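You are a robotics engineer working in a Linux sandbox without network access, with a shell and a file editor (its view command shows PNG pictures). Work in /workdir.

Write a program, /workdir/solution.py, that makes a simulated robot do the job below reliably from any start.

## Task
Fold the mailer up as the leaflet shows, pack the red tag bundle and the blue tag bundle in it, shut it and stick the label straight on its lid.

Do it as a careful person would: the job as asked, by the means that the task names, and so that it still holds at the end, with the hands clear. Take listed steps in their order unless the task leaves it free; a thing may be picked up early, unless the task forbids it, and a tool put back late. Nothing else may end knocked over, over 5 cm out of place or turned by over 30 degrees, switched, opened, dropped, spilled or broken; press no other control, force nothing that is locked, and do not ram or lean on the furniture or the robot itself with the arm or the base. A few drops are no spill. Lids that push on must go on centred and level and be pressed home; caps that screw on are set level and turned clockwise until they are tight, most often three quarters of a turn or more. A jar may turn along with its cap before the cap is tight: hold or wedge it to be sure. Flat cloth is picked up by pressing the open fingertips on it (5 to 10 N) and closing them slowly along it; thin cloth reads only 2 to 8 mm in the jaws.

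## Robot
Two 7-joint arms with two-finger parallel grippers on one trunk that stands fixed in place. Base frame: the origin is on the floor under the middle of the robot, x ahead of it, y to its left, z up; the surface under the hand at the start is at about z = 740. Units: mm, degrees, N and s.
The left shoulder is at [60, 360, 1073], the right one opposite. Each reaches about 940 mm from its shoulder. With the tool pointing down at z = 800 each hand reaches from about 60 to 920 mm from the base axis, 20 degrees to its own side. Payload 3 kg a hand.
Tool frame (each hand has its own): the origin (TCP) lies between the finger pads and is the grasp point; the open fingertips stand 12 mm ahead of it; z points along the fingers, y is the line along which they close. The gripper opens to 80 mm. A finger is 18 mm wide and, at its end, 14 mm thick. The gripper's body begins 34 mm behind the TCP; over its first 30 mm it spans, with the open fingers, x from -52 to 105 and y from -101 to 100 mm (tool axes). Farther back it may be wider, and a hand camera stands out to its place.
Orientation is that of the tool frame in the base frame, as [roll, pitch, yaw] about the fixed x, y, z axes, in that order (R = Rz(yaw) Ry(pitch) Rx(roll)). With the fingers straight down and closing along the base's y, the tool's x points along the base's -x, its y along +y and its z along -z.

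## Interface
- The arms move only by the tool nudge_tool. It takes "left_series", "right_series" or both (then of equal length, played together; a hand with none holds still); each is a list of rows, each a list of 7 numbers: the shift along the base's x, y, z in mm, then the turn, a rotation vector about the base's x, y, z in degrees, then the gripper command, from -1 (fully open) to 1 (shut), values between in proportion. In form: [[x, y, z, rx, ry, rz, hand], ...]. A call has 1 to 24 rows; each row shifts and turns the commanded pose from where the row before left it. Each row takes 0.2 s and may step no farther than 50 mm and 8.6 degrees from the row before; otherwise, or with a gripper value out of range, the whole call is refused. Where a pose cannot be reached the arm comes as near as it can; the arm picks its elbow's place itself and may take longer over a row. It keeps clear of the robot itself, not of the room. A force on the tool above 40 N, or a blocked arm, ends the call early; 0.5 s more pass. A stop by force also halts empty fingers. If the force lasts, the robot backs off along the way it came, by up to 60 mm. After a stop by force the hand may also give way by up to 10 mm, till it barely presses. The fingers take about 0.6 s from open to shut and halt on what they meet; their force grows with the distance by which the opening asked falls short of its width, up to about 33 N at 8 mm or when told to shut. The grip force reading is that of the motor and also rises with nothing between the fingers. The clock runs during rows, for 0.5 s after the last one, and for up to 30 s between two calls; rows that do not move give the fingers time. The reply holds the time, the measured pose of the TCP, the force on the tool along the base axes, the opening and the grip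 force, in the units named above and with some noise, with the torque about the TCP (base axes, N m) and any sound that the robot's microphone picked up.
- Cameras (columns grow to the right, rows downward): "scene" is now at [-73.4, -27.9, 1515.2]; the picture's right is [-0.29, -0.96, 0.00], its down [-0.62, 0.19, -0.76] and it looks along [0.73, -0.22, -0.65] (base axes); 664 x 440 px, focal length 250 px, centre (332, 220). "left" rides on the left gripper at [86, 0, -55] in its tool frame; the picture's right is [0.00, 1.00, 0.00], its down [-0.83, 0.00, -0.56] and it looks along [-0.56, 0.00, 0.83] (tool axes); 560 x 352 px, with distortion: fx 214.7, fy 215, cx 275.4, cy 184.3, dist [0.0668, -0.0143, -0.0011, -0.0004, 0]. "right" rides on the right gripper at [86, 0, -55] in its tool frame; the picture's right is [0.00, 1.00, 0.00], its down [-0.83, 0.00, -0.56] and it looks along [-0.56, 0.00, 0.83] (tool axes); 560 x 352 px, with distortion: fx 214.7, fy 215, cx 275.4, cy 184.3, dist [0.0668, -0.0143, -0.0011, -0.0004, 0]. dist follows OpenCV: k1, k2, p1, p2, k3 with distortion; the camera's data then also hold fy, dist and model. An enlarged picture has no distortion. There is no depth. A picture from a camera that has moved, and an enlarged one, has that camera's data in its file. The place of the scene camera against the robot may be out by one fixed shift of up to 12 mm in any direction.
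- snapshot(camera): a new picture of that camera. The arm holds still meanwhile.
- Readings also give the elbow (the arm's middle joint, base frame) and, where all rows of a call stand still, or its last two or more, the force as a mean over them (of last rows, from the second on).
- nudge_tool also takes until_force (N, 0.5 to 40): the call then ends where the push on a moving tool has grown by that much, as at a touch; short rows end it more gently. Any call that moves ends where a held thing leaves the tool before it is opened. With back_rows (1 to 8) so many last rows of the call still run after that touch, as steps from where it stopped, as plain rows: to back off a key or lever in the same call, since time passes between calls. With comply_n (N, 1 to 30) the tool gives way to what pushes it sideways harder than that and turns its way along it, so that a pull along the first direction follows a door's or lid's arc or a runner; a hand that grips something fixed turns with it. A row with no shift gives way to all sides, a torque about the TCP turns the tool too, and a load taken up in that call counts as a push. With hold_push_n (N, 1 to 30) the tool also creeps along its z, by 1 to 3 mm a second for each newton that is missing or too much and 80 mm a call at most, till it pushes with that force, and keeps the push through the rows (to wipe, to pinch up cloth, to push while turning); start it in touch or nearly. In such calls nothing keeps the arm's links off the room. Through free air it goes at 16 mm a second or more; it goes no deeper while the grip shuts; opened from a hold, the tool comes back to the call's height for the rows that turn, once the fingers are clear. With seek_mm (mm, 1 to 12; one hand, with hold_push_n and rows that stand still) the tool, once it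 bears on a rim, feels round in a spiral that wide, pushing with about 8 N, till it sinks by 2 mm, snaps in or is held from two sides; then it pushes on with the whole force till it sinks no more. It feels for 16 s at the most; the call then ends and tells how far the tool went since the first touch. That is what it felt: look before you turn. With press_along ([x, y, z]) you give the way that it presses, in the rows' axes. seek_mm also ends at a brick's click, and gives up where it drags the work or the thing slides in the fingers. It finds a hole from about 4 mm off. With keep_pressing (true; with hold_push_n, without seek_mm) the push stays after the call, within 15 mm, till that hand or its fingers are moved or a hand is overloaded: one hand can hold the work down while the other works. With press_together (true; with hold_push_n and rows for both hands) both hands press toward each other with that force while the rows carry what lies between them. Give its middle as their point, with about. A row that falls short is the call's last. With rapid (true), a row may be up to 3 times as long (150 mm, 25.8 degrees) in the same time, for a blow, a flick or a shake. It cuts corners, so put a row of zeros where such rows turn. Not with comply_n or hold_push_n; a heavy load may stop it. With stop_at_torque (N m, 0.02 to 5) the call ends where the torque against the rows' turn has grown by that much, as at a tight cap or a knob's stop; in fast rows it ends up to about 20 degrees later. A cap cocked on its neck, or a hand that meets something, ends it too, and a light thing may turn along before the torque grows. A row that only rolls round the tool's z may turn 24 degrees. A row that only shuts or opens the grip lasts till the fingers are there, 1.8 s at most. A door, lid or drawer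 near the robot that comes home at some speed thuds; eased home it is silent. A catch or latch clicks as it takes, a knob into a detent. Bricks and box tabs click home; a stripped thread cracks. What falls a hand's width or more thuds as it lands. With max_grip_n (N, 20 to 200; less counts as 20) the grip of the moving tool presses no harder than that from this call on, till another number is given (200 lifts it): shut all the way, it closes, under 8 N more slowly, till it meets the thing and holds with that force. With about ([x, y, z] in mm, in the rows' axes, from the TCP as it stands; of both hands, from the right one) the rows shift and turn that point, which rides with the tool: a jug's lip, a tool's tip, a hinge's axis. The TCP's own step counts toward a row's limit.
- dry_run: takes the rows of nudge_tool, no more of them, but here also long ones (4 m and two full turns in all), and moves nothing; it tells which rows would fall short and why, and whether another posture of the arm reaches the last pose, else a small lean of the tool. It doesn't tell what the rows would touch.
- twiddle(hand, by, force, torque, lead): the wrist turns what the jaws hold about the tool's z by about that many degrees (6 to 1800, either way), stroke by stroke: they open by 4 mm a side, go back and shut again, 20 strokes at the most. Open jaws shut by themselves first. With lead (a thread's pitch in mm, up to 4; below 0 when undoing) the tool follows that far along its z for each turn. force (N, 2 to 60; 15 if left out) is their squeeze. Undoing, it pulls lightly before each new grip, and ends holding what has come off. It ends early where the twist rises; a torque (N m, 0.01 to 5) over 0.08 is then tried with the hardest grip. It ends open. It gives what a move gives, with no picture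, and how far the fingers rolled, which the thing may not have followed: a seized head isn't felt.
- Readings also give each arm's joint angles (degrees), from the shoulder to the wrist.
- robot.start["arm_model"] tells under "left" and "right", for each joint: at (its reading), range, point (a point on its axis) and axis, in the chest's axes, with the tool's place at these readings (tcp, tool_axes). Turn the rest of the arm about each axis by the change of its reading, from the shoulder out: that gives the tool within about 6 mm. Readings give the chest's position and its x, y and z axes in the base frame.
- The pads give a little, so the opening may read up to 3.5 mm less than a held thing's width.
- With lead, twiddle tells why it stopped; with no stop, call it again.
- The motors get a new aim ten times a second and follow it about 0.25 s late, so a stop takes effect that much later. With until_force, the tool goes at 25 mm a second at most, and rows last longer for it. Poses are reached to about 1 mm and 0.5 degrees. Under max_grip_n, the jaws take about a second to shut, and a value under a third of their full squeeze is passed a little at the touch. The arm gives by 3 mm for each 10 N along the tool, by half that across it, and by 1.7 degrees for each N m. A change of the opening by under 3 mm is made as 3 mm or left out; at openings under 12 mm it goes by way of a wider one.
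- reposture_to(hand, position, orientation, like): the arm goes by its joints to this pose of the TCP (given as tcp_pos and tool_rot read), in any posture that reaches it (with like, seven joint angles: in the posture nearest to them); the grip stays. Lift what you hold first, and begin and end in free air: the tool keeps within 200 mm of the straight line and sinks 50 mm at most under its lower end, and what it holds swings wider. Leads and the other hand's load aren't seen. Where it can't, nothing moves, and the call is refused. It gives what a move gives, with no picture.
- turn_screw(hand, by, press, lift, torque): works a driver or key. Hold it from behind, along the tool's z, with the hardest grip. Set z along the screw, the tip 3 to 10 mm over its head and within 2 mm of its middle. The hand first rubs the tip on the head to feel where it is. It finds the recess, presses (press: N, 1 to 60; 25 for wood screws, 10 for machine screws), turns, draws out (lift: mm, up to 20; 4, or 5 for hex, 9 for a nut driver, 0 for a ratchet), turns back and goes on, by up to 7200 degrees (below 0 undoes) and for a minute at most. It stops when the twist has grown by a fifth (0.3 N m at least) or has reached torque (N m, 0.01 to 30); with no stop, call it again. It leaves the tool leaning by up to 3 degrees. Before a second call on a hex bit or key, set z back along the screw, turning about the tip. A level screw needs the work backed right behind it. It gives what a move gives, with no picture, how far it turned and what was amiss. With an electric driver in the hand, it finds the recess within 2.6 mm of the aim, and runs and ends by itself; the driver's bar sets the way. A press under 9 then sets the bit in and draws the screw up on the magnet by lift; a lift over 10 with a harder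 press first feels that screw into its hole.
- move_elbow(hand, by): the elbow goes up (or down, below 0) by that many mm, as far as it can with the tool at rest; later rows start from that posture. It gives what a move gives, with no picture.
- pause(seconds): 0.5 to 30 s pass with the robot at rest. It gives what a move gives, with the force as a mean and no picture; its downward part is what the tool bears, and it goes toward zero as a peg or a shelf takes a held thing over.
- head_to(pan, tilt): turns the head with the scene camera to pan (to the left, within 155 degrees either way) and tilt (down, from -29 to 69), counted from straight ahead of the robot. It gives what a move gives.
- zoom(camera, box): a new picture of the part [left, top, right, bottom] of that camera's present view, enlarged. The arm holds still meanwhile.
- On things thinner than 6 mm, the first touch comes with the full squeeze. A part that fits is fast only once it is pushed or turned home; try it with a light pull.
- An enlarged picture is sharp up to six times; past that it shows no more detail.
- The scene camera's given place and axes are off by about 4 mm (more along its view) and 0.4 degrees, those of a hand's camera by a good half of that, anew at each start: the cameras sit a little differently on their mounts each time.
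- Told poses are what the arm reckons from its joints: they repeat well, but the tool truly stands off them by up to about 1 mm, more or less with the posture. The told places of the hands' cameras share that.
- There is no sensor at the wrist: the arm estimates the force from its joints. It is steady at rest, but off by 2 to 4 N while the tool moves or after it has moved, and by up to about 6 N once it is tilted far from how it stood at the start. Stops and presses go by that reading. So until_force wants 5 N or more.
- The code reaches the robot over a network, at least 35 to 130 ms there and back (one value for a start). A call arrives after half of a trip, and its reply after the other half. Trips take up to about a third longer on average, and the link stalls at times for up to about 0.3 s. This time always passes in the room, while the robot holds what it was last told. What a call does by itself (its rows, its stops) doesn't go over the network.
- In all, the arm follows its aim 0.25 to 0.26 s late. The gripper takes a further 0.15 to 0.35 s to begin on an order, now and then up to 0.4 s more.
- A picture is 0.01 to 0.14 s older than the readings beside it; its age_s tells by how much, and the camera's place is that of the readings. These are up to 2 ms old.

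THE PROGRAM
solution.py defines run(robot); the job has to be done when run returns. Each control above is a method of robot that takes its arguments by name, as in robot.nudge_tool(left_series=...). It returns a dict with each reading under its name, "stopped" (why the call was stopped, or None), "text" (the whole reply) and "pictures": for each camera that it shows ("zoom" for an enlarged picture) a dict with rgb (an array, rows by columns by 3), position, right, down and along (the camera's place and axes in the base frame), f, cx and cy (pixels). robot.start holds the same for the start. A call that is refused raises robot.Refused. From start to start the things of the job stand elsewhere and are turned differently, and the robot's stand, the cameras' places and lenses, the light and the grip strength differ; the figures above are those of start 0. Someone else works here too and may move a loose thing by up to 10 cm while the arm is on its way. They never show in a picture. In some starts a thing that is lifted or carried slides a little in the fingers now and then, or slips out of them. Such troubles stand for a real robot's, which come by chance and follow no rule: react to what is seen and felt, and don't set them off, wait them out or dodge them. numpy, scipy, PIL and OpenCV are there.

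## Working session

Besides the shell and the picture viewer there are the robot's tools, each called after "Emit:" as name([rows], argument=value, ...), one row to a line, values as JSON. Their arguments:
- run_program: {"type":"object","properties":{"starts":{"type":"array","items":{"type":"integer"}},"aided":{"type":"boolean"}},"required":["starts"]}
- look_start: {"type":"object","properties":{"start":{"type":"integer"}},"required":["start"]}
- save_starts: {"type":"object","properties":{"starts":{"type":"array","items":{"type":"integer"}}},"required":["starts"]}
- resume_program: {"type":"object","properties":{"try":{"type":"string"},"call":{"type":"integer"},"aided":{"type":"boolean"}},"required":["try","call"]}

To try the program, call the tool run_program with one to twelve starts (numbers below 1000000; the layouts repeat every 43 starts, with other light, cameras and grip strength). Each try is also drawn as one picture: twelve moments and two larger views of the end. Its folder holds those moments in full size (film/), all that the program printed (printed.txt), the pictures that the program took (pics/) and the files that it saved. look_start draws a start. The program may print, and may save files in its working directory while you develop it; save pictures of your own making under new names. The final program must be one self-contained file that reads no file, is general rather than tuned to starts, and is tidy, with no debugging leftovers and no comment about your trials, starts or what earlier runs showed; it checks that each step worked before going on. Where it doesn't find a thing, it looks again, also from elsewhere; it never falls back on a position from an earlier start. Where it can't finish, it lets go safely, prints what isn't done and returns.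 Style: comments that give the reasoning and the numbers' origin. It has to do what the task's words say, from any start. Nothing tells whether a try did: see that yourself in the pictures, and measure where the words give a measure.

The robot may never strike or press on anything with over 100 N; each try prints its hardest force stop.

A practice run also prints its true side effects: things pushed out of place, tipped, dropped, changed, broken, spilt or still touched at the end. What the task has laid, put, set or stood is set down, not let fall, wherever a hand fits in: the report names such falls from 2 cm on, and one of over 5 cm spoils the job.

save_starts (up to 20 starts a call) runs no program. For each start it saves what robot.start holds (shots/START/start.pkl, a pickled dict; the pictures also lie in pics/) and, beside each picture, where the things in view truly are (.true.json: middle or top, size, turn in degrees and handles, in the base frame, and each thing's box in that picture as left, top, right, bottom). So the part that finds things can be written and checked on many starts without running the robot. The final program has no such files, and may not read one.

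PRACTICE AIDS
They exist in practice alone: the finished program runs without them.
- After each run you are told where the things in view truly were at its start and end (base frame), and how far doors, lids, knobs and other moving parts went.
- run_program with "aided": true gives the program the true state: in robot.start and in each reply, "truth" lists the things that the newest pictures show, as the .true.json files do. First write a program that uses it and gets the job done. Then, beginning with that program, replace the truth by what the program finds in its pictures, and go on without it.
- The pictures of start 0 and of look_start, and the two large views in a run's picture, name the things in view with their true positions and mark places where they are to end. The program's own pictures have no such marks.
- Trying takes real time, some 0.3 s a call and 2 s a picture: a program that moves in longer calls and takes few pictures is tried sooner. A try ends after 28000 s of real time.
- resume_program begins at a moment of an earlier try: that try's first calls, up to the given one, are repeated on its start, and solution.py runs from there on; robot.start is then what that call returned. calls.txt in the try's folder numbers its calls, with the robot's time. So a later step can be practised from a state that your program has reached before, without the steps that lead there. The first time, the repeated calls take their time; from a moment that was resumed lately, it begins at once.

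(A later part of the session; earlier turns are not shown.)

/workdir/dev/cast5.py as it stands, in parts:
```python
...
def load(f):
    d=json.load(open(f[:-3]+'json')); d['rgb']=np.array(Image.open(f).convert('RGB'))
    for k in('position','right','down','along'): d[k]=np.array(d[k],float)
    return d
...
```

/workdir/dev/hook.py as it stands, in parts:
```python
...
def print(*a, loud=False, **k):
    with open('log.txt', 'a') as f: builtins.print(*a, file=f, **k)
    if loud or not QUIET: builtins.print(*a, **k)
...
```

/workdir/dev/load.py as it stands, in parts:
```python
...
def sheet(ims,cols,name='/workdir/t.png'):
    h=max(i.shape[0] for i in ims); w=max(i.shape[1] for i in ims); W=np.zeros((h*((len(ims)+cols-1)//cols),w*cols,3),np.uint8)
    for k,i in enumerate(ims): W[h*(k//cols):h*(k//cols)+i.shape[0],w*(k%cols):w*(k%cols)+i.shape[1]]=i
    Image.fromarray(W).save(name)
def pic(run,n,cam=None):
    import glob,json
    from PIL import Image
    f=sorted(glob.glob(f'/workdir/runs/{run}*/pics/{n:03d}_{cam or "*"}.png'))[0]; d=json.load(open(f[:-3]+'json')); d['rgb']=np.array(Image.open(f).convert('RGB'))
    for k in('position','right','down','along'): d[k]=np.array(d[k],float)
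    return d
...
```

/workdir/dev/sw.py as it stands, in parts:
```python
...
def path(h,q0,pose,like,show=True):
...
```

```bash
cd /workdir; python3 - <<'E'
import sys; sys.path.insert(0,'/workdir/dev')
from load import *
up=lambda r,n,box,k: cv2.resize(pic(r,n)['rgb'][box[1]:box[3],box[0]:box[2]],None,fx=k,fy=k,interpolation=cv2.INTER_CUBIC)
sheet([up('233_start540',440,(205,135,345,275),3),up('233_start543',254,(170,105,380,352),1.7),up('233_start543',264,(190,140,370,330),2.2)],3)
E
python3 - <<'E'
import json
for n in ('437_right','440_left'): print({k:v for k,v in json.load(open(f'/workdir/runs/233_start540/pics/{n}.json')).items() if k in('position','along','right')})
E
```

```text
{'position': [497.9, -534.5, 991.1], 'right': [-0.7776, -0.376, -0.5038], 'along': [0.5267, 0.048, -0.8488]}
{'position': [536.4, 117.4, 1099.0], 'right': [1.0, 0.0049, 0.0037], 'along': [0.0061, -0.7541, -0.6566]}
```

View /workdir/t.png

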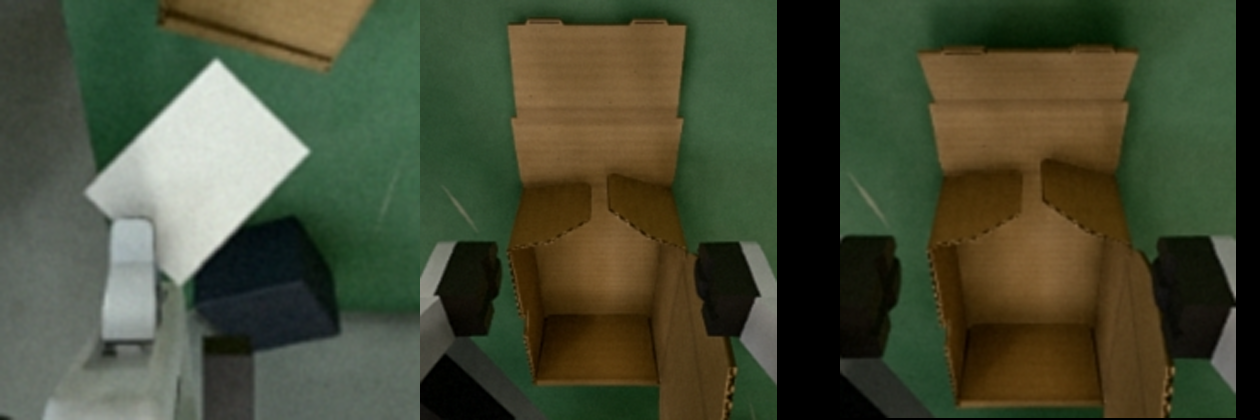

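```bash
cd /workdir; wc -l src/*.py; cat src/f_finish.py
```

```text
   83 src/a_geometry.py
  100 src/b_card.py
  294 src/c_vision.py
  245 src/d_robot.py
  838 src/e_job.py
  283 src/f_finish.py
 1843 total


# ------------------------------------------------------------------ shutting and labelling

def lid_lines(lid, tuck):
    """(y, z) of the tuck flap's crease and the directions of lid and flap, with the lid `lid` degrees open."""
    along_lid, along_flap = np.array([-cos(lid), sin(lid)]), np.array([-cos(lid - tuck), sin(lid - tuck)])
    return np.array([DEPTH, RIM]) + LID * along_lid, along_lid, along_flap


def flap_pinch(box, lid, tuck, opening=0, distance=40):
    crease, _, along_flap = lid_lines(lid, tuck)
    y, z = crease + distance * along_flap
    return Section(box(20, 0), box.way(0, -1), box.way(1, 0)).pose(-y, z, 90 - lid + tuck, opening, pitch=10)


def span(box, lid, tuck, on_lid=40, opening=None, roll=None):
    """The rear fingertip on the lid, `on_lid` from the flap's crease, and the front one 25 mm down the flap."""
    crease, along_lid, along_flap = lid_lines(lid, tuck)
    rear = crease - on_lid * along_lid + HALF_CARD * along_lid[::-1] * (1, -1)
    gap = rear - (crease + 25 * along_flap + HALF_CARD * along_flap[::-1] * (1, -1))
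    opening = np.hypot(*gap) if opening is None else opening
    roll = np.degrees(np.arctan2(gap[1], gap[0])) if roll is None else roll
    return Section(box(0, 0), box.way(0, -1), box.way(1, 0)).pose(
        -rear[0], rear[1], roll, opening, -opening / 2, TIP + 9 * sin(12), pitch=12)


LABEL_PITCH = -45   # the wrist leans to the left: off the wall, and bent enough however the feeder is turned
LABEL_X = 20.5      # the leaflet shows the label this far right of the lid's middle
LID_TOP = RIM + HALF_CARD


def label_end(frame, z, fold, roll, opening=0, pitch=LABEL_PITCH, deeper=0):
    """The lower pad under the free end of a label that lies at height z and is bent up by `fold`.

    The label bends 28 mm from that end, which rests 11 mm up the pad, or so much `deeper`.
    """
    section = Section(frame(0, -14.2, z - HALF_CARD), frame.way(0, 1), frame.way(1, 0))
    return section.arc(28.3, fold, -roll, opening, -opening / 2, TIP - 11 - deeper, pitch)


def label_slope(frame, z, slope, roll, pitch=LABEL_PITCH, deeper=0):
    """The same pinch on a label that touches only with its far edge and rises from there by `slope`."""
    section = Section(frame(0, 42.5, z - HALF_CARD), frame.way(0, 1), frame.way(1, 0))
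    return section.arc(85, slope, -roll, 0, 0, TIP - 11 - deeper, pitch)


def inching(start, end):
    """Openings for rows in which one pad has to stay put: the fingers may lag the arm by 0.75 s."""
    return np.repeat(steps(start, end, 4), 4)


class Job(Folding):
    """Shutting and labelling, and the order of it all."""

    def anchor(self):
        """Hold the box down with the left fingertips on the outer edge of its left wall, clear of the lid."""
        arms = self.arms
        for _ in range(3):
            self.set_wings()
            # With less lean the two wrists meet; with more, the box creeps out from under the fingertips.
            axes = downward(self.box.way(-1, 0), self.box.way(-1, 0), 38)
            at = lambda z: Pose(self.box(-WIDTH, 0, z), axes, 76).backed(TIP)
            arms.swing_to('left', at(130).shifted(self.box.way(-40, 0)), AT_ANCHOR)
            arms.settle('left', at(68))
            if self.unmoved('right'):
                arms.go('left', [at(52)] * 2, step=3)       # presses with about 15 N
                return
            self.weigh_anchor()
        raise Trouble('the box does not stay in its place')

    def weigh_anchor(self):
        self.arms.go('left', [self.arms.aim['left'].raised(z) for z in (22, 112)])

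    def crease_tuck(self):
        """Fold the tuck flap forward. The lid leans back meanwhile, which spares the wrist that much roll."""
        arms = self.arms
        self.anchor()
        box = self.box
        arms.swing_to('right', flap_pinch(box, 90, 0, distance=110), AT_TUCK)
        arms.go('right', [flap_pinch(box, 90, 0, 60, 90), flap_pinch(box, 90, 0, 60)])
        arms.grip('right', 0)
        self.pinches('right', 'tuck flap')
        arms.go('right', [flap_pinch(box, 90 + 50 * fold / 107, fold) for fold in steps(0, 107, 7)])
        arms.wait(2)
        arms.go('right', [flap_pinch(box, np.interp(fold, (62, 107), (90, 140)), fold) for fold in steps(107, 62, 7)]
                + [flap_pinch(box, 90, 62, 30)] * 3 + [flap_pinch(box, 96, 62, 50, 85)])
        self.folds.update(lid=-14, tuck=57)
        self.weigh_anchor()
        self.rest('right')
        self.rest('left')

    def lower_lid(self):
        """Draw the lid forward, bend the tuck flap in between two fingertips, feed it behind the front wall."""
        arms, box, bent = self.arms, self.box, 120
        pull, first = lambda lid: span(box, lid, 60, 9, 80, -15), 102 - self.folds['lid']
        arms.swing_to('right', pull(114).raised(70), (18, 32, 0, 92, 16, 60, -65))
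        arms.go('right', [pull(first).raised(40)] + [pull(lid) for lid in (first, *steps(first, 43, 5))])
        arms.go('right', [span(box, 42, 45, opening=80), span(box, 42, 45)])
        arms.go('right', [span(box, np.interp(tuck, (45, bent), (42, 35)), tuck) for tuck in steps(45, bent, 6)])
        arms.go('right', [span(box, lid, bent) for lid in steps(35, 21, 2)])
        # The flap's tip is 13 mm in. The front finger swings off it while the rear one takes the lid on down.
        press = lambda lid: span(box, lid, bent, opening=np.interp(lid, (4, 12), (20, 54)),
                                 roll=np.interp(lid, (2, 15, 21), (0, -18, 12)))
        arms.go('right', [press(21)] * 2 + [press(lid) for lid in (*steps(21, 15, 1.5), *steps(15, -4, 2))])
        arms.go('right', press(0).raised(15))

    def shut(self):
        arms = self.arms
        for _ in range(3):
            self.anchor()
            jammed = True
            with contextlib.suppress(Trouble):
                self.lower_lid()
                jammed = False
            arms.go('right', [arms.aim['right'].opened(70).raised(z) for z in (0, 0, 150)])
            self.weigh_anchor()
            self.rest('left')
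            arms.go('right', [self.over_flap('right', 230)] * 2)
            # A lid whose flap has missed springs far up. The last 10 degrees do not show in the outline.
            view = arms.look('right')
            fit = max((Fit([view], MAILER, self.box, {**self.folds, 'lid': lid, 'tuck': 90}, {'lid': 15, 'tuck': 15})
                       for lid in (80, 60, 40, 20)), key=Fit.merit)
            self.box, self.folds = fit.frame, fit.folds
            if self.folds['lid'] > 72 and not jammed:
                self.folds.update(lid=90, tuck=90)
                return
        raise Trouble('the lid does not stay shut')

    def find_label(self):
        """Look at the label from above; if it is not there, look for it anew."""
        for _ in range(2):
            self.rest('right')
            # The room's wall may be 125 mm from the label, so the hand stays within the feeder's own outline.
            self.arms.go('right', [Pose(self.label(0, 0, 200) + 45 * Y, downward(-Y, Y, 15), 80)] * 2)
            found = see_label(self.arms.look('right'), self.edge)
            self.rest('right')
            if found:
                self.label = found
                return
            self.seek_label()

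    def take_label(self):
        """Lift the label's free end on the lower pad till it lies flat there, pinch it and peel the label off."""
        arms, roll = self.arms, 30
        lift = lambda fold, opening: label_end(self.label, FEEDER_HEIGHT, fold, roll, opening)
        for _ in range(4):
            self.find_label()
            outside = lift(-15, 60).shifted(self.label.way(0, -25))
            arms.swing_to('right', outside.raised(55), arms.roomy_posture('right', outside.raised(35)))
            check = fit_label(arms.look('right'), self.label, FEEDER_HEIGHT)
            if check.support < 10 or check.frame.gap(self.label, 40) > 10:      # it has been moved meanwhile
                continue
            arms.settle('right', outside)
            arms.go('right', [lift(fold, 60) for fold in (-15, *steps(-15, 90 - roll, 8))], step=8)
            arms.go('right', [lift(90 - roll, opening) for opening in inching(60, 0)])
            arms.go('right', [label_slope(self.label, FEEDER_HEIGHT, slope, roll) for slope in (22, 35, 50)], step=5)
            arms.go('right', [arms.aim['right'].shifted(self.label.way(0, -15, z)) for z in (25, 25)], step=10)
            view = arms.look('right')
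            bed = np.array([self.label(x, y, FEEDER_HEIGHT) for x in range(-20, 21, 5) for y in range(10, 36, 5)])
            if view.sample(view.paper, view.project(bed)).mean() < .4:
                return
        raise Trouble('the label does not come off the feeder')

    def label_place(self):
        return Frame(*self.box(LABEL_X, DEPTH - LID / 2)[:2], self.box.yaw)

    def sight_label(self):
        """Measure the box and how the label sits in the pinch, both in one picture from the left hand."""
        arms = self.arms
        # Its face is square to that camera, with the table behind it.
        shown = Pose((max(430, self.edge + 70), -130, TABLE + 200), downward(-X, -Y, 40), 0)
        arms.swing_to('right', shown, AT_REST)
        for aside in (30, 90):
            arms.go('left', [Pose(shown.place + (aside, 150, 130), downward(Y, Y, 15), 80)] * 2)
            # Seen as if the hand held it flat on the table, it is measured like anything that lies there.
            view = self.measure('left').views[0].carried(arms.pose('right'), label_slope(Frame(0, 0, 0), 0, 0, 90))
            fit = max((fit_label(view, Frame(-40 * sin(skew), 40 * cos(skew) - 40, skew), 0) for skew in (0, -18, 18)),
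                      key=lambda fit: fit.support)
            if fit.support >= 15:
                self.rest('left')
                return fit
        raise Trouble('the label does not show in the hand')

    def bring_label(self):
        """Hold the label over its place. Gives the frame to lay it in, the most roll, and how it is held."""
        arms = self.arms
        for _ in range(3):
            # The hand makes up for what the label has slid and turned in the pinch.
            held = self.sight_label().frame
            x, y, _ = held.to_own(Z * TABLE - Y * 42.5)
            goal = Frame(*self.label_place()(x, 0)[:2], self.box.yaw)
            pitch, deeper = LABEL_PITCH - wrap(held.yaw), y + 42.5
            roll = np.interp(pitch, (-70, -45), (48, 58))       # the low side of the hand just clears the table
            over = label_slope(goal, LID_TOP + 30, 32, roll, pitch, deeper)
            arms.swing_to('right', over.raised(45), arms.roomy_posture('right', over))
            arms.go('right', [over] * 2)
            if self.unmoved('right'):
                return goal, roll, pitch, deeper
            arms.go('right', over.raised(100))
        raise Trouble('the box does not stay in its place')

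    def stick_label(self):
        """Touch the lid with the label's far edge, roll the label down on it and get the pad off the glue."""
        arms, (goal, most, pitch, deeper) = self.arms, self.bring_label()
        slope = lambda z, angle: label_slope(goal, LID_TOP + z, angle, most, pitch, deeper)

        def end(fold, roll, opening, z=0, share=1):
            return label_end(goal, LID_TOP + z, fold, roll, opening, pitch, deeper * share)

        # Until its far part lies on the lid, the label would turn on an opened pad. Bent this steeply, it gets
        # there as soon as the back of the lower finger does, whose corner is 11 mm from the bend.
        steep = np.clip(np.degrees(np.arctan2(FINGER, 11 - deeper)), 50, 85)
        arms.settle('right', slope(15, 37))
        bends = ((38, 9), (19 + steep / 2, 5), (steep, 2), (steep, -1))
        arms.go('right', [slope(0, angle) for angle in steps(40, 20, 3)]
                + [end(fold, min(90 - fold, most), 0, z) for fold, z in bends], step=3, swing=4)
        # The glue holds on the pad about as well as on the lid. So the hand stands up until the free fingertip
        # holds the label down, and only then does the other finger draw away.
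        rising = lambda t: end(steep + (28 - steep) * t, 90 - steep + (steep - 95.5) * t, 40, 0, 1 - t)
        arms.go('right', [end(steep, 90 - steep, opening, -.5) for opening in inching(0, 40)]
                + [rising(t) for t in steps(0, 1, .1)])
        holding = arms.aim['right']
        away = holding.axes[:, 1] * np.sign(holding.axes[:, 1] @ goal.way(0, -1))
        arms.go('right', [holding.shifted(away * (opening - 40) / 2).opened(opening)
                          for opening in (*steps(40, 70, 3), 70, 70)])
        arms.go('right', [arms.aim['right'].raised(z) for z in (10, 25, 55, 85)])

    def smooth_label(self):
        """Press the label on at six places, with about 10 N each."""
        arms = self.arms
        above = lambda: self.over_flap('right', 170).shifted(self.box.way(-80, 0))
        arms.swing_to('right', above(), AT_REST)       # the elbow comes in from the wall
        arms.wait(.5)
        self.measure('right')
        place = self.label_place()
        press = lambda x, z, opening: Pose(place(x, 0, LID_TOP + z + TIP), downward(place.way(1, 0)), opening)
        for x, opening in ((-15, 50), (15, 50), (15, 0), (-15, 0)):
            arms.settle('right', press(x, 12, opening))
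            arms.go('right', [press(x, -5, opening)] * 3 + [press(x, 12, opening)], step=3)
        arms.go('right', [above()] * 2)
        fit = fit_label(self.measure('right').views[0], self.label_place(), LID_TOP)
        self.rest('right')
        if fit.support < 20 or fit.frame.gap(self.label_place(), 50) > 15:
            raise Trouble('the label does not lie straight in its place')

    def let_go(self):
        """Set down a bundle that is still held, then open both hands and lift them clear."""
        arms = self.arms
        failures = (Trouble, arms.robot.Refused)
        arms.sync(*HANDS)
        with contextlib.suppress(*failures):
            if self.holds_bundle():
                arms.feel('left', arms.aim['left'].raised(TABLE + TIP + 5 - arms.aim['left'].place[2]))
        for hand in HANDS:
            with contextlib.suppress(*failures):
                held = arms.aim[hand].opened(min(arms.opening(hand) + 20, 80))
                clear = held.backed(40)
                arms.go(hand, [held] * 4 + [clear, clear.raised(max(TABLE + 260 - clear.place[2], 0))], step=20)

    def plan(self):
        """The steps in the leaflet's order, each with the part of the job that it belongs to."""
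        side = lambda hand: [(f'the {hand} wall', step, hand)
                             for step in (self.ears, self.raise_side, self.roll_side, self.lock_side)]
        front = (self.get_hold, self.front_wall, self.take_lid, self.crease_front)
        return [('finding the things', self.survey), ('making room', self.park_bundles),
                *[('the front wall', step) for step in front],
                ('the back wall', self.back_wall), *side('right'), ('the left wall', self.change_sides), *side('left'),
                ("the lid's wings", self.wings), ('the tuck flap', self.crease_tuck),
                ('packing the bundles', self.fill), ('shutting the lid', self.shut),
                *[('the label', step) for step in (self.take_label, self.stick_label, self.smooth_label)]]


def run(robot):
    job = Job(robot)
    plan = job.plan()
    for done, (_, step, *arguments) in enumerate(plan):
        try:
            step(*arguments)
        except (Trouble, robot.Refused) as trouble:
            job.let_go()
            print(f"Stopped: {trouble}. Not done: {', '.join(dict.fromkeys(part for part, *_ in plan[done:]))}.")
            return
```

```bash
cd /workdir; cat dev/b.sh; cat dev/hook.py
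```

```text
#!/bin/bash
# b.sh                      : src + hook
# b.sh RUN CALL "code"      : resume with the state saved at that call
cd /workdir; cat src/[a-y]_*.py dev/hook.py > solution.py
if [ -n "$1" ]; then python3 - "$@" <<'P'
import sys,glob,pickle
f=sorted(glob.glob(f'/workdir/runs/{sys.argv[1]}*/state_{int(sys.argv[2]):03d}_*.pkl'))[-1]; st=pickle.load(open(f,'rb'))
import numpy as np
def plain(x):
    if isinstance(x,dict): return {k:plain(v) for k,v in x.items()}
    if isinstance(x,(list,tuple)): return [plain(v) for v in x]
    return 1e9 if x==np.inf else float(x)
open('/workdir/solution.py','a').write('QUIET=False\ndef MAIN(job):\n    restore(job,%r)\n    job.arms.robot.n=%s\n'%(plain(st),sys.argv[2])+''.join('    '+l+'\n' for l in sys.argv[3].split('\n')))
P
fi
python3 -m py_compile solution.py


# ---- development hook
from PIL import Image
import pickle, sys
np.set_printoptions(precision=1, suppress=True, linewidth=160)
VERBOSE = 1
Frame.__str__ = lambda self: f'({self.x:.1f}, {self.y:.1f}) turned {wrap(self.yaw):.1f}'
Arms.force = lambda self, hand: np.array(self.reply[hand + '_wrist_force'])
import builtins
QUIET = True
def print(*a, loud=False, **k):
    with open('log.txt', 'a') as f: builtins.print(*a, file=f, **k)
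    if loud or not QUIET: builtins.print(*a, **k)
def _short(n): return ''.join(w[0] for w in n.split()[1:]).upper()
def _abbr(n): return ''.join(w[0] for w in n.split()).upper()
class Spy:
    def __init__(s, r): s.r = r; s.T = {}; s.fresh = {}; s.start = r.start; s.Refused = r.Refused; s.n = 0; s.pic = None; s.npic = 0; s.elb = (0, 0)
    def __getattr__(s, name):
        def f(**k):
            try: r = getattr(s.r, name)(**k); s.n += 1
            except s.Refused as e: print('   refused', s.n, str(e)[:260]); raise
            if 'right_elbow' in r: s.elb = min(s.elb, (round(r['right_elbow'][1]), s.n))
            if name in ('snapshot', 'zoom'):
                s.fresh = {x['name']: x for x in r.get('truth', [])}; s.T.update(s.fresh); s.npic += 1
            odd = [l for l in r['text'].split('\n') if any(w in l for w in ('stopped in', 'heard', 'out of reach', 'short'))]
            if odd and VERBOSE:
                odd = ' / '.join(odd).replace('the force on the tool ', 'F ').replace('the commanded pose is now the measured one', '').replace('stopped in ', '')
                print('   !%d' % s.n, odd[:330], *([np.round(r['right_elbow'])] if 'blocked' in odd else []), loud=not any(w in odd for w in ('click, click', 'left the tool', 'as much as was asked')))
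            return r
        return f
def _err(f, t): return '%.1f,%.1f,%.1f' % (*(f.axes.T @ (np.array([*t['centre'][:2], TABLE]) - f.origin))[:2], wrap(t['yaw'] - f.yaw, 180))
def _folds(spy): return ' '.join('%s=%.0f' % (_short(n), x['now']) for n, x in sorted(spy.fresh.items()) if abs(x.get('now', 0)) > 2.5 and n.startswith('mailer'))
def instrument(job, spy):
    def wrapm(n):
        f = getattr(job, n)
        def w(*a, **k):
            r = f(*a, **k); t = spy.T.get('mailer'); tag = '%d %s%s' % (spy.n, n, ' ' + a[0][0] if a and isinstance(a[0], str) else '')
            if n == 'survey':
                print(tag, 'edge %.0f leaf %.0f' % (job.edge, job.leaflet), *[k[0] + ':' + _err(fr, spy.T[k]) for k, fr in (('mailer', job.box), ('label', job.label), ('red tag bundle', job.bundles['red']), ('blue tag bundle', job.bundles['blue'])) if k in spy.T])
            elif n == 'measure':
                print(' ', tag, 'err', t and _err(job.box, t), 'n%d b%.2f' % (r.support, r.bare), ' '.join('%s~%.0f' % (_abbr(k), job.folds[k.replace('_', ' ')]) for k in [x.replace('_', ' ') for x in k]), '|', _folds(spy))
            elif n == 'find_label': print(' ', tag, _err(job.label, spy.T['label']))
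            elif n == 'sight_label': print(' ', tag, r.frame, 'n%d' % r.support, np.round(job.arms.reply['right_joint angles']), np.round(job.arms.reply['right_elbow'])); Image.fromarray(draw_fit(r)).save('p_sight.png')
            elif n == 'unmoved': print(' ', tag, r)
            elif n == 'follow_blank': print(' ', tag, job.box, 'd%.0f' % r, t and _err(job.box, t))
            elif n == 'calibrate': print(tag, t and _err(job.box, t), *job.arms.mounts.values())
            elif n == 'take_bundle': t = spy.T.get(a[0] + ' tag bundle'); print(' ', tag, t and _err(job.bundles[a[0]], t), 'w%.1f' % job.arms.opening('left'))
            else: print(tag, *(['q', np.round(job.arms.reply['right_joint angles'])] if n in ('crease_tuck', 'take_label') else [job.folds['lid']] if n == 'shut' else [(job.arms.pose(OTHER[a[0]]).place - holder(job.box, OTHER[a[0]]).place) @ job.box.axes] if n in ('ears', 'raise_side') else []), *(['elbow', spy.elb] if spy.elb[0] < -430 else [])); spy.elb = (0, 0)
            pickle.dump({k: v for k, v in job.__dict__.items() if k in ('edge', 'leaflet', 'folds')} | dict(model=job.arms.model, box=(job.box.x, job.box.y, job.box.yaw), label=(job.label.x, job.label.y, job.label.yaw), bundles={c: (b.x, b.y, b.yaw) for c, b in job.bundles.items()}, mounts={k: v.tolist() for k, v in job.arms.mounts.items()}, aim={h: (p.place.tolist(), p.axes.tolist(), p.opening) for h, p in job.arms.aim.items()}), open('state_%03d_%s.pkl' % (spy.n, n), 'wb'))
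            return r
        w.step = n; setattr(job, n, w)
    for n in 'survey take_bundle park_bundles follow_blank calibrate measure hook_front get_hold front_wall take_lid crease_front back_wall renew_hold lift_flap ears raise_side roll_side lock_side change_sides wing wings bring_to_edge crease_tuck pack fill anchor put_back set_wings unmoved carry_box take_tuck shut find_label take_label sight_label bring_label stick_label smooth_label'.split(): wrapm(n)
    go = job.arms.go
    def g(hand, way, **k):
        if k.get('until_force') == 35: wallpeek(job, hand, 'TAB %s %.1f' % (hand[0], way[0].opening))
        go(hand, way, **k)
    job.arms.go = g
def draw_fit(r):
    v = r.views[0]; im = v.data['rgb'].copy()
    for u in v.project(LABEL.place(LABEL.border, r.frame, r.folds)): cv2.circle(im, tuple(np.round(u).astype(int).tolist()), 0, (255, 0, 255), -1)
    return im
def restore(job, st):
    job.edge, job.leaflet, job.folds = st['edge'], st['leaflet'], st['folds']
    job.arms.model = st.get('model') or job.arms.model
    job.box, job.label = Frame(*st['box']), Frame(*st['label']); job.bundles = {c: Frame(*b) for c, b in st['bundles'].items()}
    job.arms.mounts = {k: np.array(v) for k, v in st['mounts'].items()}
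    job.arms.aim = {h: Pose(p, np.array(a), o) for h, (p, a, o) in st['aim'].items()}
def run(robot):
    spy = Spy(robot); job = Job(spy); instrument(job, spy)
    try: MAIN(job)
    except Trouble as e:
        import traceback
        print('TROUBLE', spy.n, e, [(f.name, f.lineno) for f in traceback.extract_tb(e.__traceback__) if f.name not in ('w', 'run', 'MAIN', 'go', 'move')], loud=True)
        for h in HANDS: print(h, job.box and job.box.to_own(job.arms.pose(h).place), job.arms.force(h), job.arms.opening(h), np.round(job.arms.reply[h + '_joint angles']), loud=True)
        for c in ('scene', 'left', 'right'): Image.fromarray(spy.snapshot(camera=c)['pictures'][c]['rgb']).save('p_end_%s.png' % c); print(_folds(spy))
def MAIN(job):
    for _, f, *a in job.plan(): f(*a)
    summary(job)
def summary(job):
    spy = job.arms.robot; Image.fromarray(job.arms.look('right').data['rgb']).save('p_final.png'); T = spy.T; lid = T['mailer lid']; b = Frame(*lid['centre'][:2], job.box.yaw)
    print('END lid', lid['now'], 'label', _err(b, T['label']), T['label']['foot_top_z'], loud=True)
def peek(job, name=None, cams=('right',), r=200, hs='lr'):
    a = job.arms; spy = a.robot; o = []
    for h in HANDS:
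        if h[0] in hs: o.append('%s %s e%s F%s w%.1f' % (h[0], job.box.to_own(a.pose(h).place), (a.pose(h).place - a.aim[h].place) @ job.box.axes, a.force(h) @ job.box.axes, a.opening(h)))
    F = {}
    for c in cams:
        if c == 'scene':
            if job.whole_view is None: job.whole_view = a.look('scene')
            v = a.zoom(job.whole_view, job.box(0, 0, 60), r)
        else: v = a.look(c)
        F.update(spy.fresh)
        if name: Image.fromarray(v.data['rgb']).save('p_%s_%s.png' % (name, c[0]))
    spy.fresh = F; t = F.get('mailer')
    print('  >', name, *o, '\n      ', _folds(spy), t and '@%s t%.0f' % (_err(job.box, t), t['tilt']))
def trace(job, cams=('right',), hs='r', only=None):
    f = job.arms.move; n = [0]
    def w(*a, **k):
        try: f(*a, **k)
        finally:
            n[0] += 1
            if only is None or n[0] in only: peek(job, 't%02d' % n[0], cams, hs=hs)
    job.arms.move = w
def go_on(job, first, last=None):
    plan = job.plan(); names = [(' '.join([getattr(f, 'step', f.__name__), *[x for x in a if isinstance(x, str)]])) for _, f, *a in plan]
    for _, f, *a in plan[names.index(first):last and names.index(last) + 1]: f(*a)
def trace_all(job, cams=('left', 'right'), hs='lr'):
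    n = [0]
    for name in ('move', 'swing_to'):
        def w(*a, f=getattr(job.arms, name), name=name, **k):
            try: f(*a, **k)
            finally:
                n[0] += 1; peek(job, 't%02d%s' % (n[0], name[0]), cams, hs=hs)
        setattr(job.arms, name, w)
def wallpeek(job, hand, tag):
    a = job.arms; spy = a.robot; a.look(hand); T = spy.fresh; g = lambda n: T['mailer %s %s' % (hand, n)]['now']
    try: o, t, i = g('outer wall'), g('wall top'), g('inner wall'); x = 88.3 + 57 * cos(o) + 6.7 * cos(o + t) + 57 * cos(o + t + i); s = 'O%.1f T%.1f I%.1f tab%.1f' % (o, t, i, x) + ''.join(' %s%.1f' % (n[7], T[n]['now']) for n in ('mailer back wall', 'mailer front wall', 'mailer lid') if n in T)
    except KeyError: s = '?'
    p = job.box.to_own(a.pose(hand).place); print(' ', tag, 'z%.1f e%.1f' % (p[2], (a.pose(hand).place - a.aim[hand].place)[2]), 'F', a.force(hand) @ job.box.axes, 'w%.1f' % a.opening(hand), s)
def upto_home(job, hand):
    class Stop(Exception): pass
    f = job.arms.move; n = [0]
    def w(*a, **k):
        f(*a, **k); n[0] += 1
        if n[0] == 5: raise Stop
    job.arms.move = w
    try: job.roll_side(hand)
    except Stop: job.arms.move = f
    s = SIDE[hand]; section = Section(job.box(WIDTH * s, -8), job.box.way(-s, 0), job.box.way(0, -1))
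    return lambda z, roll, opening: section.pose(-HALF_CARD, z, roll, opening, -4.75, -34)
def lab(job, tag, save=True):
    a=job.arms; v=a.look('right'); t=a.robot.fresh.get('label'); p=a.pose('right')
    print('  L',tag,job.box.to_own(p.place),'F',a.force('right')@job.box.axes,'w%.1f'%a.opening('right'),*(t and (job.box.to_own(np.array(t['centre'])),round(t['yaw']-job.box.yaw,1),t.get('tilt'),t['foot_top_z']) or ()))
    if save: Image.fromarray(v.data['rgb']).save('p_%s.png'%tag)
def trace_label(job, first=0):
    f = job.arms.move; n = [0]
    def w(*a, **k):
        f(*a, **k); n[0] += 1
        if n[0] >= first: lab(job, 't%02d' % n[0])
    job.arms.move = w
def displace(job, x, y, yaw, tell=False):
    arms, start, goal = job.arms, job.box, Frame(x, y, yaw); keep = arms.aim['right']
    g = lambda box, opening=0, height=44: wall_grip(box, 'right', opening, height, -36)
    Arms.move(arms, right=[g(start, 30, 230), g(start, 30, 90), g(start, 30)] + [g(start)] * 4)
    Arms.move(arms, right=[g(start.toward(goal, t)) for t in steps(0, 1, .1)])
    Arms.move(arms, right=[g(goal, 30)] * 3 + [g(goal, 30, 230), keep])
    if tell: job.box = goal
def folds_line(job, tag, keys=('RLW', 'LLW', 'L', 'TF')):
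    a = job.arms; spy = a.robot
    if job.whole_view is None: job.whole_view = a.look('scene')
    F = {}
    for c in ('right', 'left'): a.look(c); F.update(spy.fresh)
    a.zoom(job.whole_view, job.box(0, 0, 60), 200); F.update(spy.fresh); spy.fresh = F; t = F.get('mailer')
    print('  >', tag, job.box.to_own(a.pose('left').place), *[x for x in _folds(spy).split() if x.split('=')[0] in keys], t and '@' + _err(job.box, t))
def trace_folds(job):
    f = job.arms.move; n = [0]
    def w(*a, **k):
        try: f(*a, **k)
        finally: n[0] += 1; folds_line(job, n[0])
    job.arms.move = w
def trace_rows(job, n=3):
    arms = job.arms; f = arms.call
    def w(control, **k):
        if control != 'nudge_tool': return f(control, **k)
        keys = [x for x in k if x.endswith('_series')]
        for i in range(0, len(k[keys[0]]), n):
            r = f(control, **{**k, **{x: k[x][i:i + n] for x in keys}})
            print(' R', arms.robot.n, i, *['%s %s F%s' % (h[0], job.box.to_own(arms.pose(h).place).round(), (arms.force(h) @ job.box.axes).round()) for h in HANDS])
            if r['stopped']: break
        return r
    arms.call = w
def trace_elbow(job, hand='right'):
    f = job.arms.call
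    def w(control, **k):
        r = f(control, **k)
        h = hand if hand != 'any' else k.get('hand') or ('left' if 'left_series' in k else 'right')
        if control != 'pause': print('  E', h[0], job.arms.robot.n, control[:5], np.round(r[h + '_elbow']), np.round(r[h + '_joint angles']), np.round(r[h + '_tcp_pos']))
        return r
    job.arms.call = w
def tip_test(job, hand='right', degs=(0, 1, 2, 4, 6.5)):
    arms, box, s, other = job.arms, job.box, SIDE[hand], OTHER[hand]; held = arms.aim[other]; spy = arms.robot
    for deg in degs:
        arms.go(other, [held.raised(.5).turned(box(-211 * s, 0), box.way(0, -s), deg)] * 2); r = arms.reply; arms.look(hand); T = spy.fresh
        print(deg, 'g%.1f w%.1f' % (r[other + '_gripper_force'], r[other + '_gripper_width']), 'F', arms.force(other) @ box.axes, 'T', (np.array(r[other + '_torque']) @ box.axes * 100).round(), box.to_own(np.array(T['mailer']['centre'])), box.to_own(np.array(T['mailer %s inner wall' % hand]['centre'])))
def trace_wall(job, hand, first=4):
    f = job.arms.move; n = [0]
    def w(*a, **k):
        try: f(*a, **k)
        finally:
            n[0] += 1
            if n[0] >= first: wallpeek(job, hand, n[0])
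    job.arms.move = w
def trace_label_rows(job, n=3):
    arms = job.arms; f = arms.call; c = [0]
    def w(control, **k):
        if control != 'nudge_tool' or 'right_series' not in k: return f(control, **k)
        for i in range(0, len(k['right_series']), n):
            r = f(control, **{**k, 'right_series': k['right_series'][i:i + n]}); c[0] += 1
            lab(job, 'r%02d' % c[0])
            if r['stopped']: break
        return r
    arms.call = w
def trace_take(job, n=2):
    arms = job.arms; f = arms.call; c = [0]; T0 = {}
    def w(control, **k):
        if control != 'nudge_tool' or 'right_series' not in k: return f(control, **k)
        for i in range(0, len(k['right_series']), n):
            r = f(control, **{**k, 'right_series': k['right_series'][i:i + n]}); c[0] += 1
            v = arms.look('right'); t = arms.robot.fresh.get('label'); p = arms.pose('right'); L = job.label
            print('  T', c[0], L.to_own(p.place), 'F', arms.force('right') @ L.axes, 'w%.1f' % arms.opening('right'), *(t and (L.to_own(np.array(t['centre'])), round(t['yaw'] - L.yaw), t.get('tilt'), t['foot_top_z'], t.get('size')) or ()))
            Image.fromarray(v.data['rgb']).save('p_k%02d.png' % c[0])
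            if r['stopped']: break
        return r
    arms.call = w
def lab_now(job, tag):
    arms = job.arms; v = arms.look('right'); t = arms.robot.fresh.get('label'); p = arms.pose('right'); L = job.label
    print('  T', tag, L.to_own(p.place), 'F', arms.force('right') @ L.axes, 'w%.1f' % arms.opening('right'), *(t and (L.to_own(np.array(t['centre'])), round(t['yaw'] - L.yaw), t.get('tilt'), t['foot_top_z'], t.get('size')) or ()), np.round(arms.reply['right_joint angles']), np.round(arms.reply['right_elbow']), loud=True)
    Image.fromarray(v.data['rgb']).save('p_%s.png' % tag)
def lay_back(job, dy, dx=0, dyaw=0):
    global LID_TOP
    keep, LID_TOP = LID_TOP, FEEDER_HEIGHT; f = job.bring_label
    job.bring_label = lambda: (Frame(*job.label(dx, dy)[:2], job.label.yaw + dyaw), 35, LABEL_PITCH, 0)
    job.stick_label(); LID_TOP = keep; job.bring_label = f
def trace_q(job):
    f = job.arms.move
    def w(*a, **k):
        try: f(*a, **k)
        finally:
            if job.arms.aim['right'].place[2] < TABLE + 16: print('Q', *[np.round(job.arms.reply[h + '_joint angles']).astype(int).tolist() for h in HANDS], loud=True)
    job.arms.move = w
```

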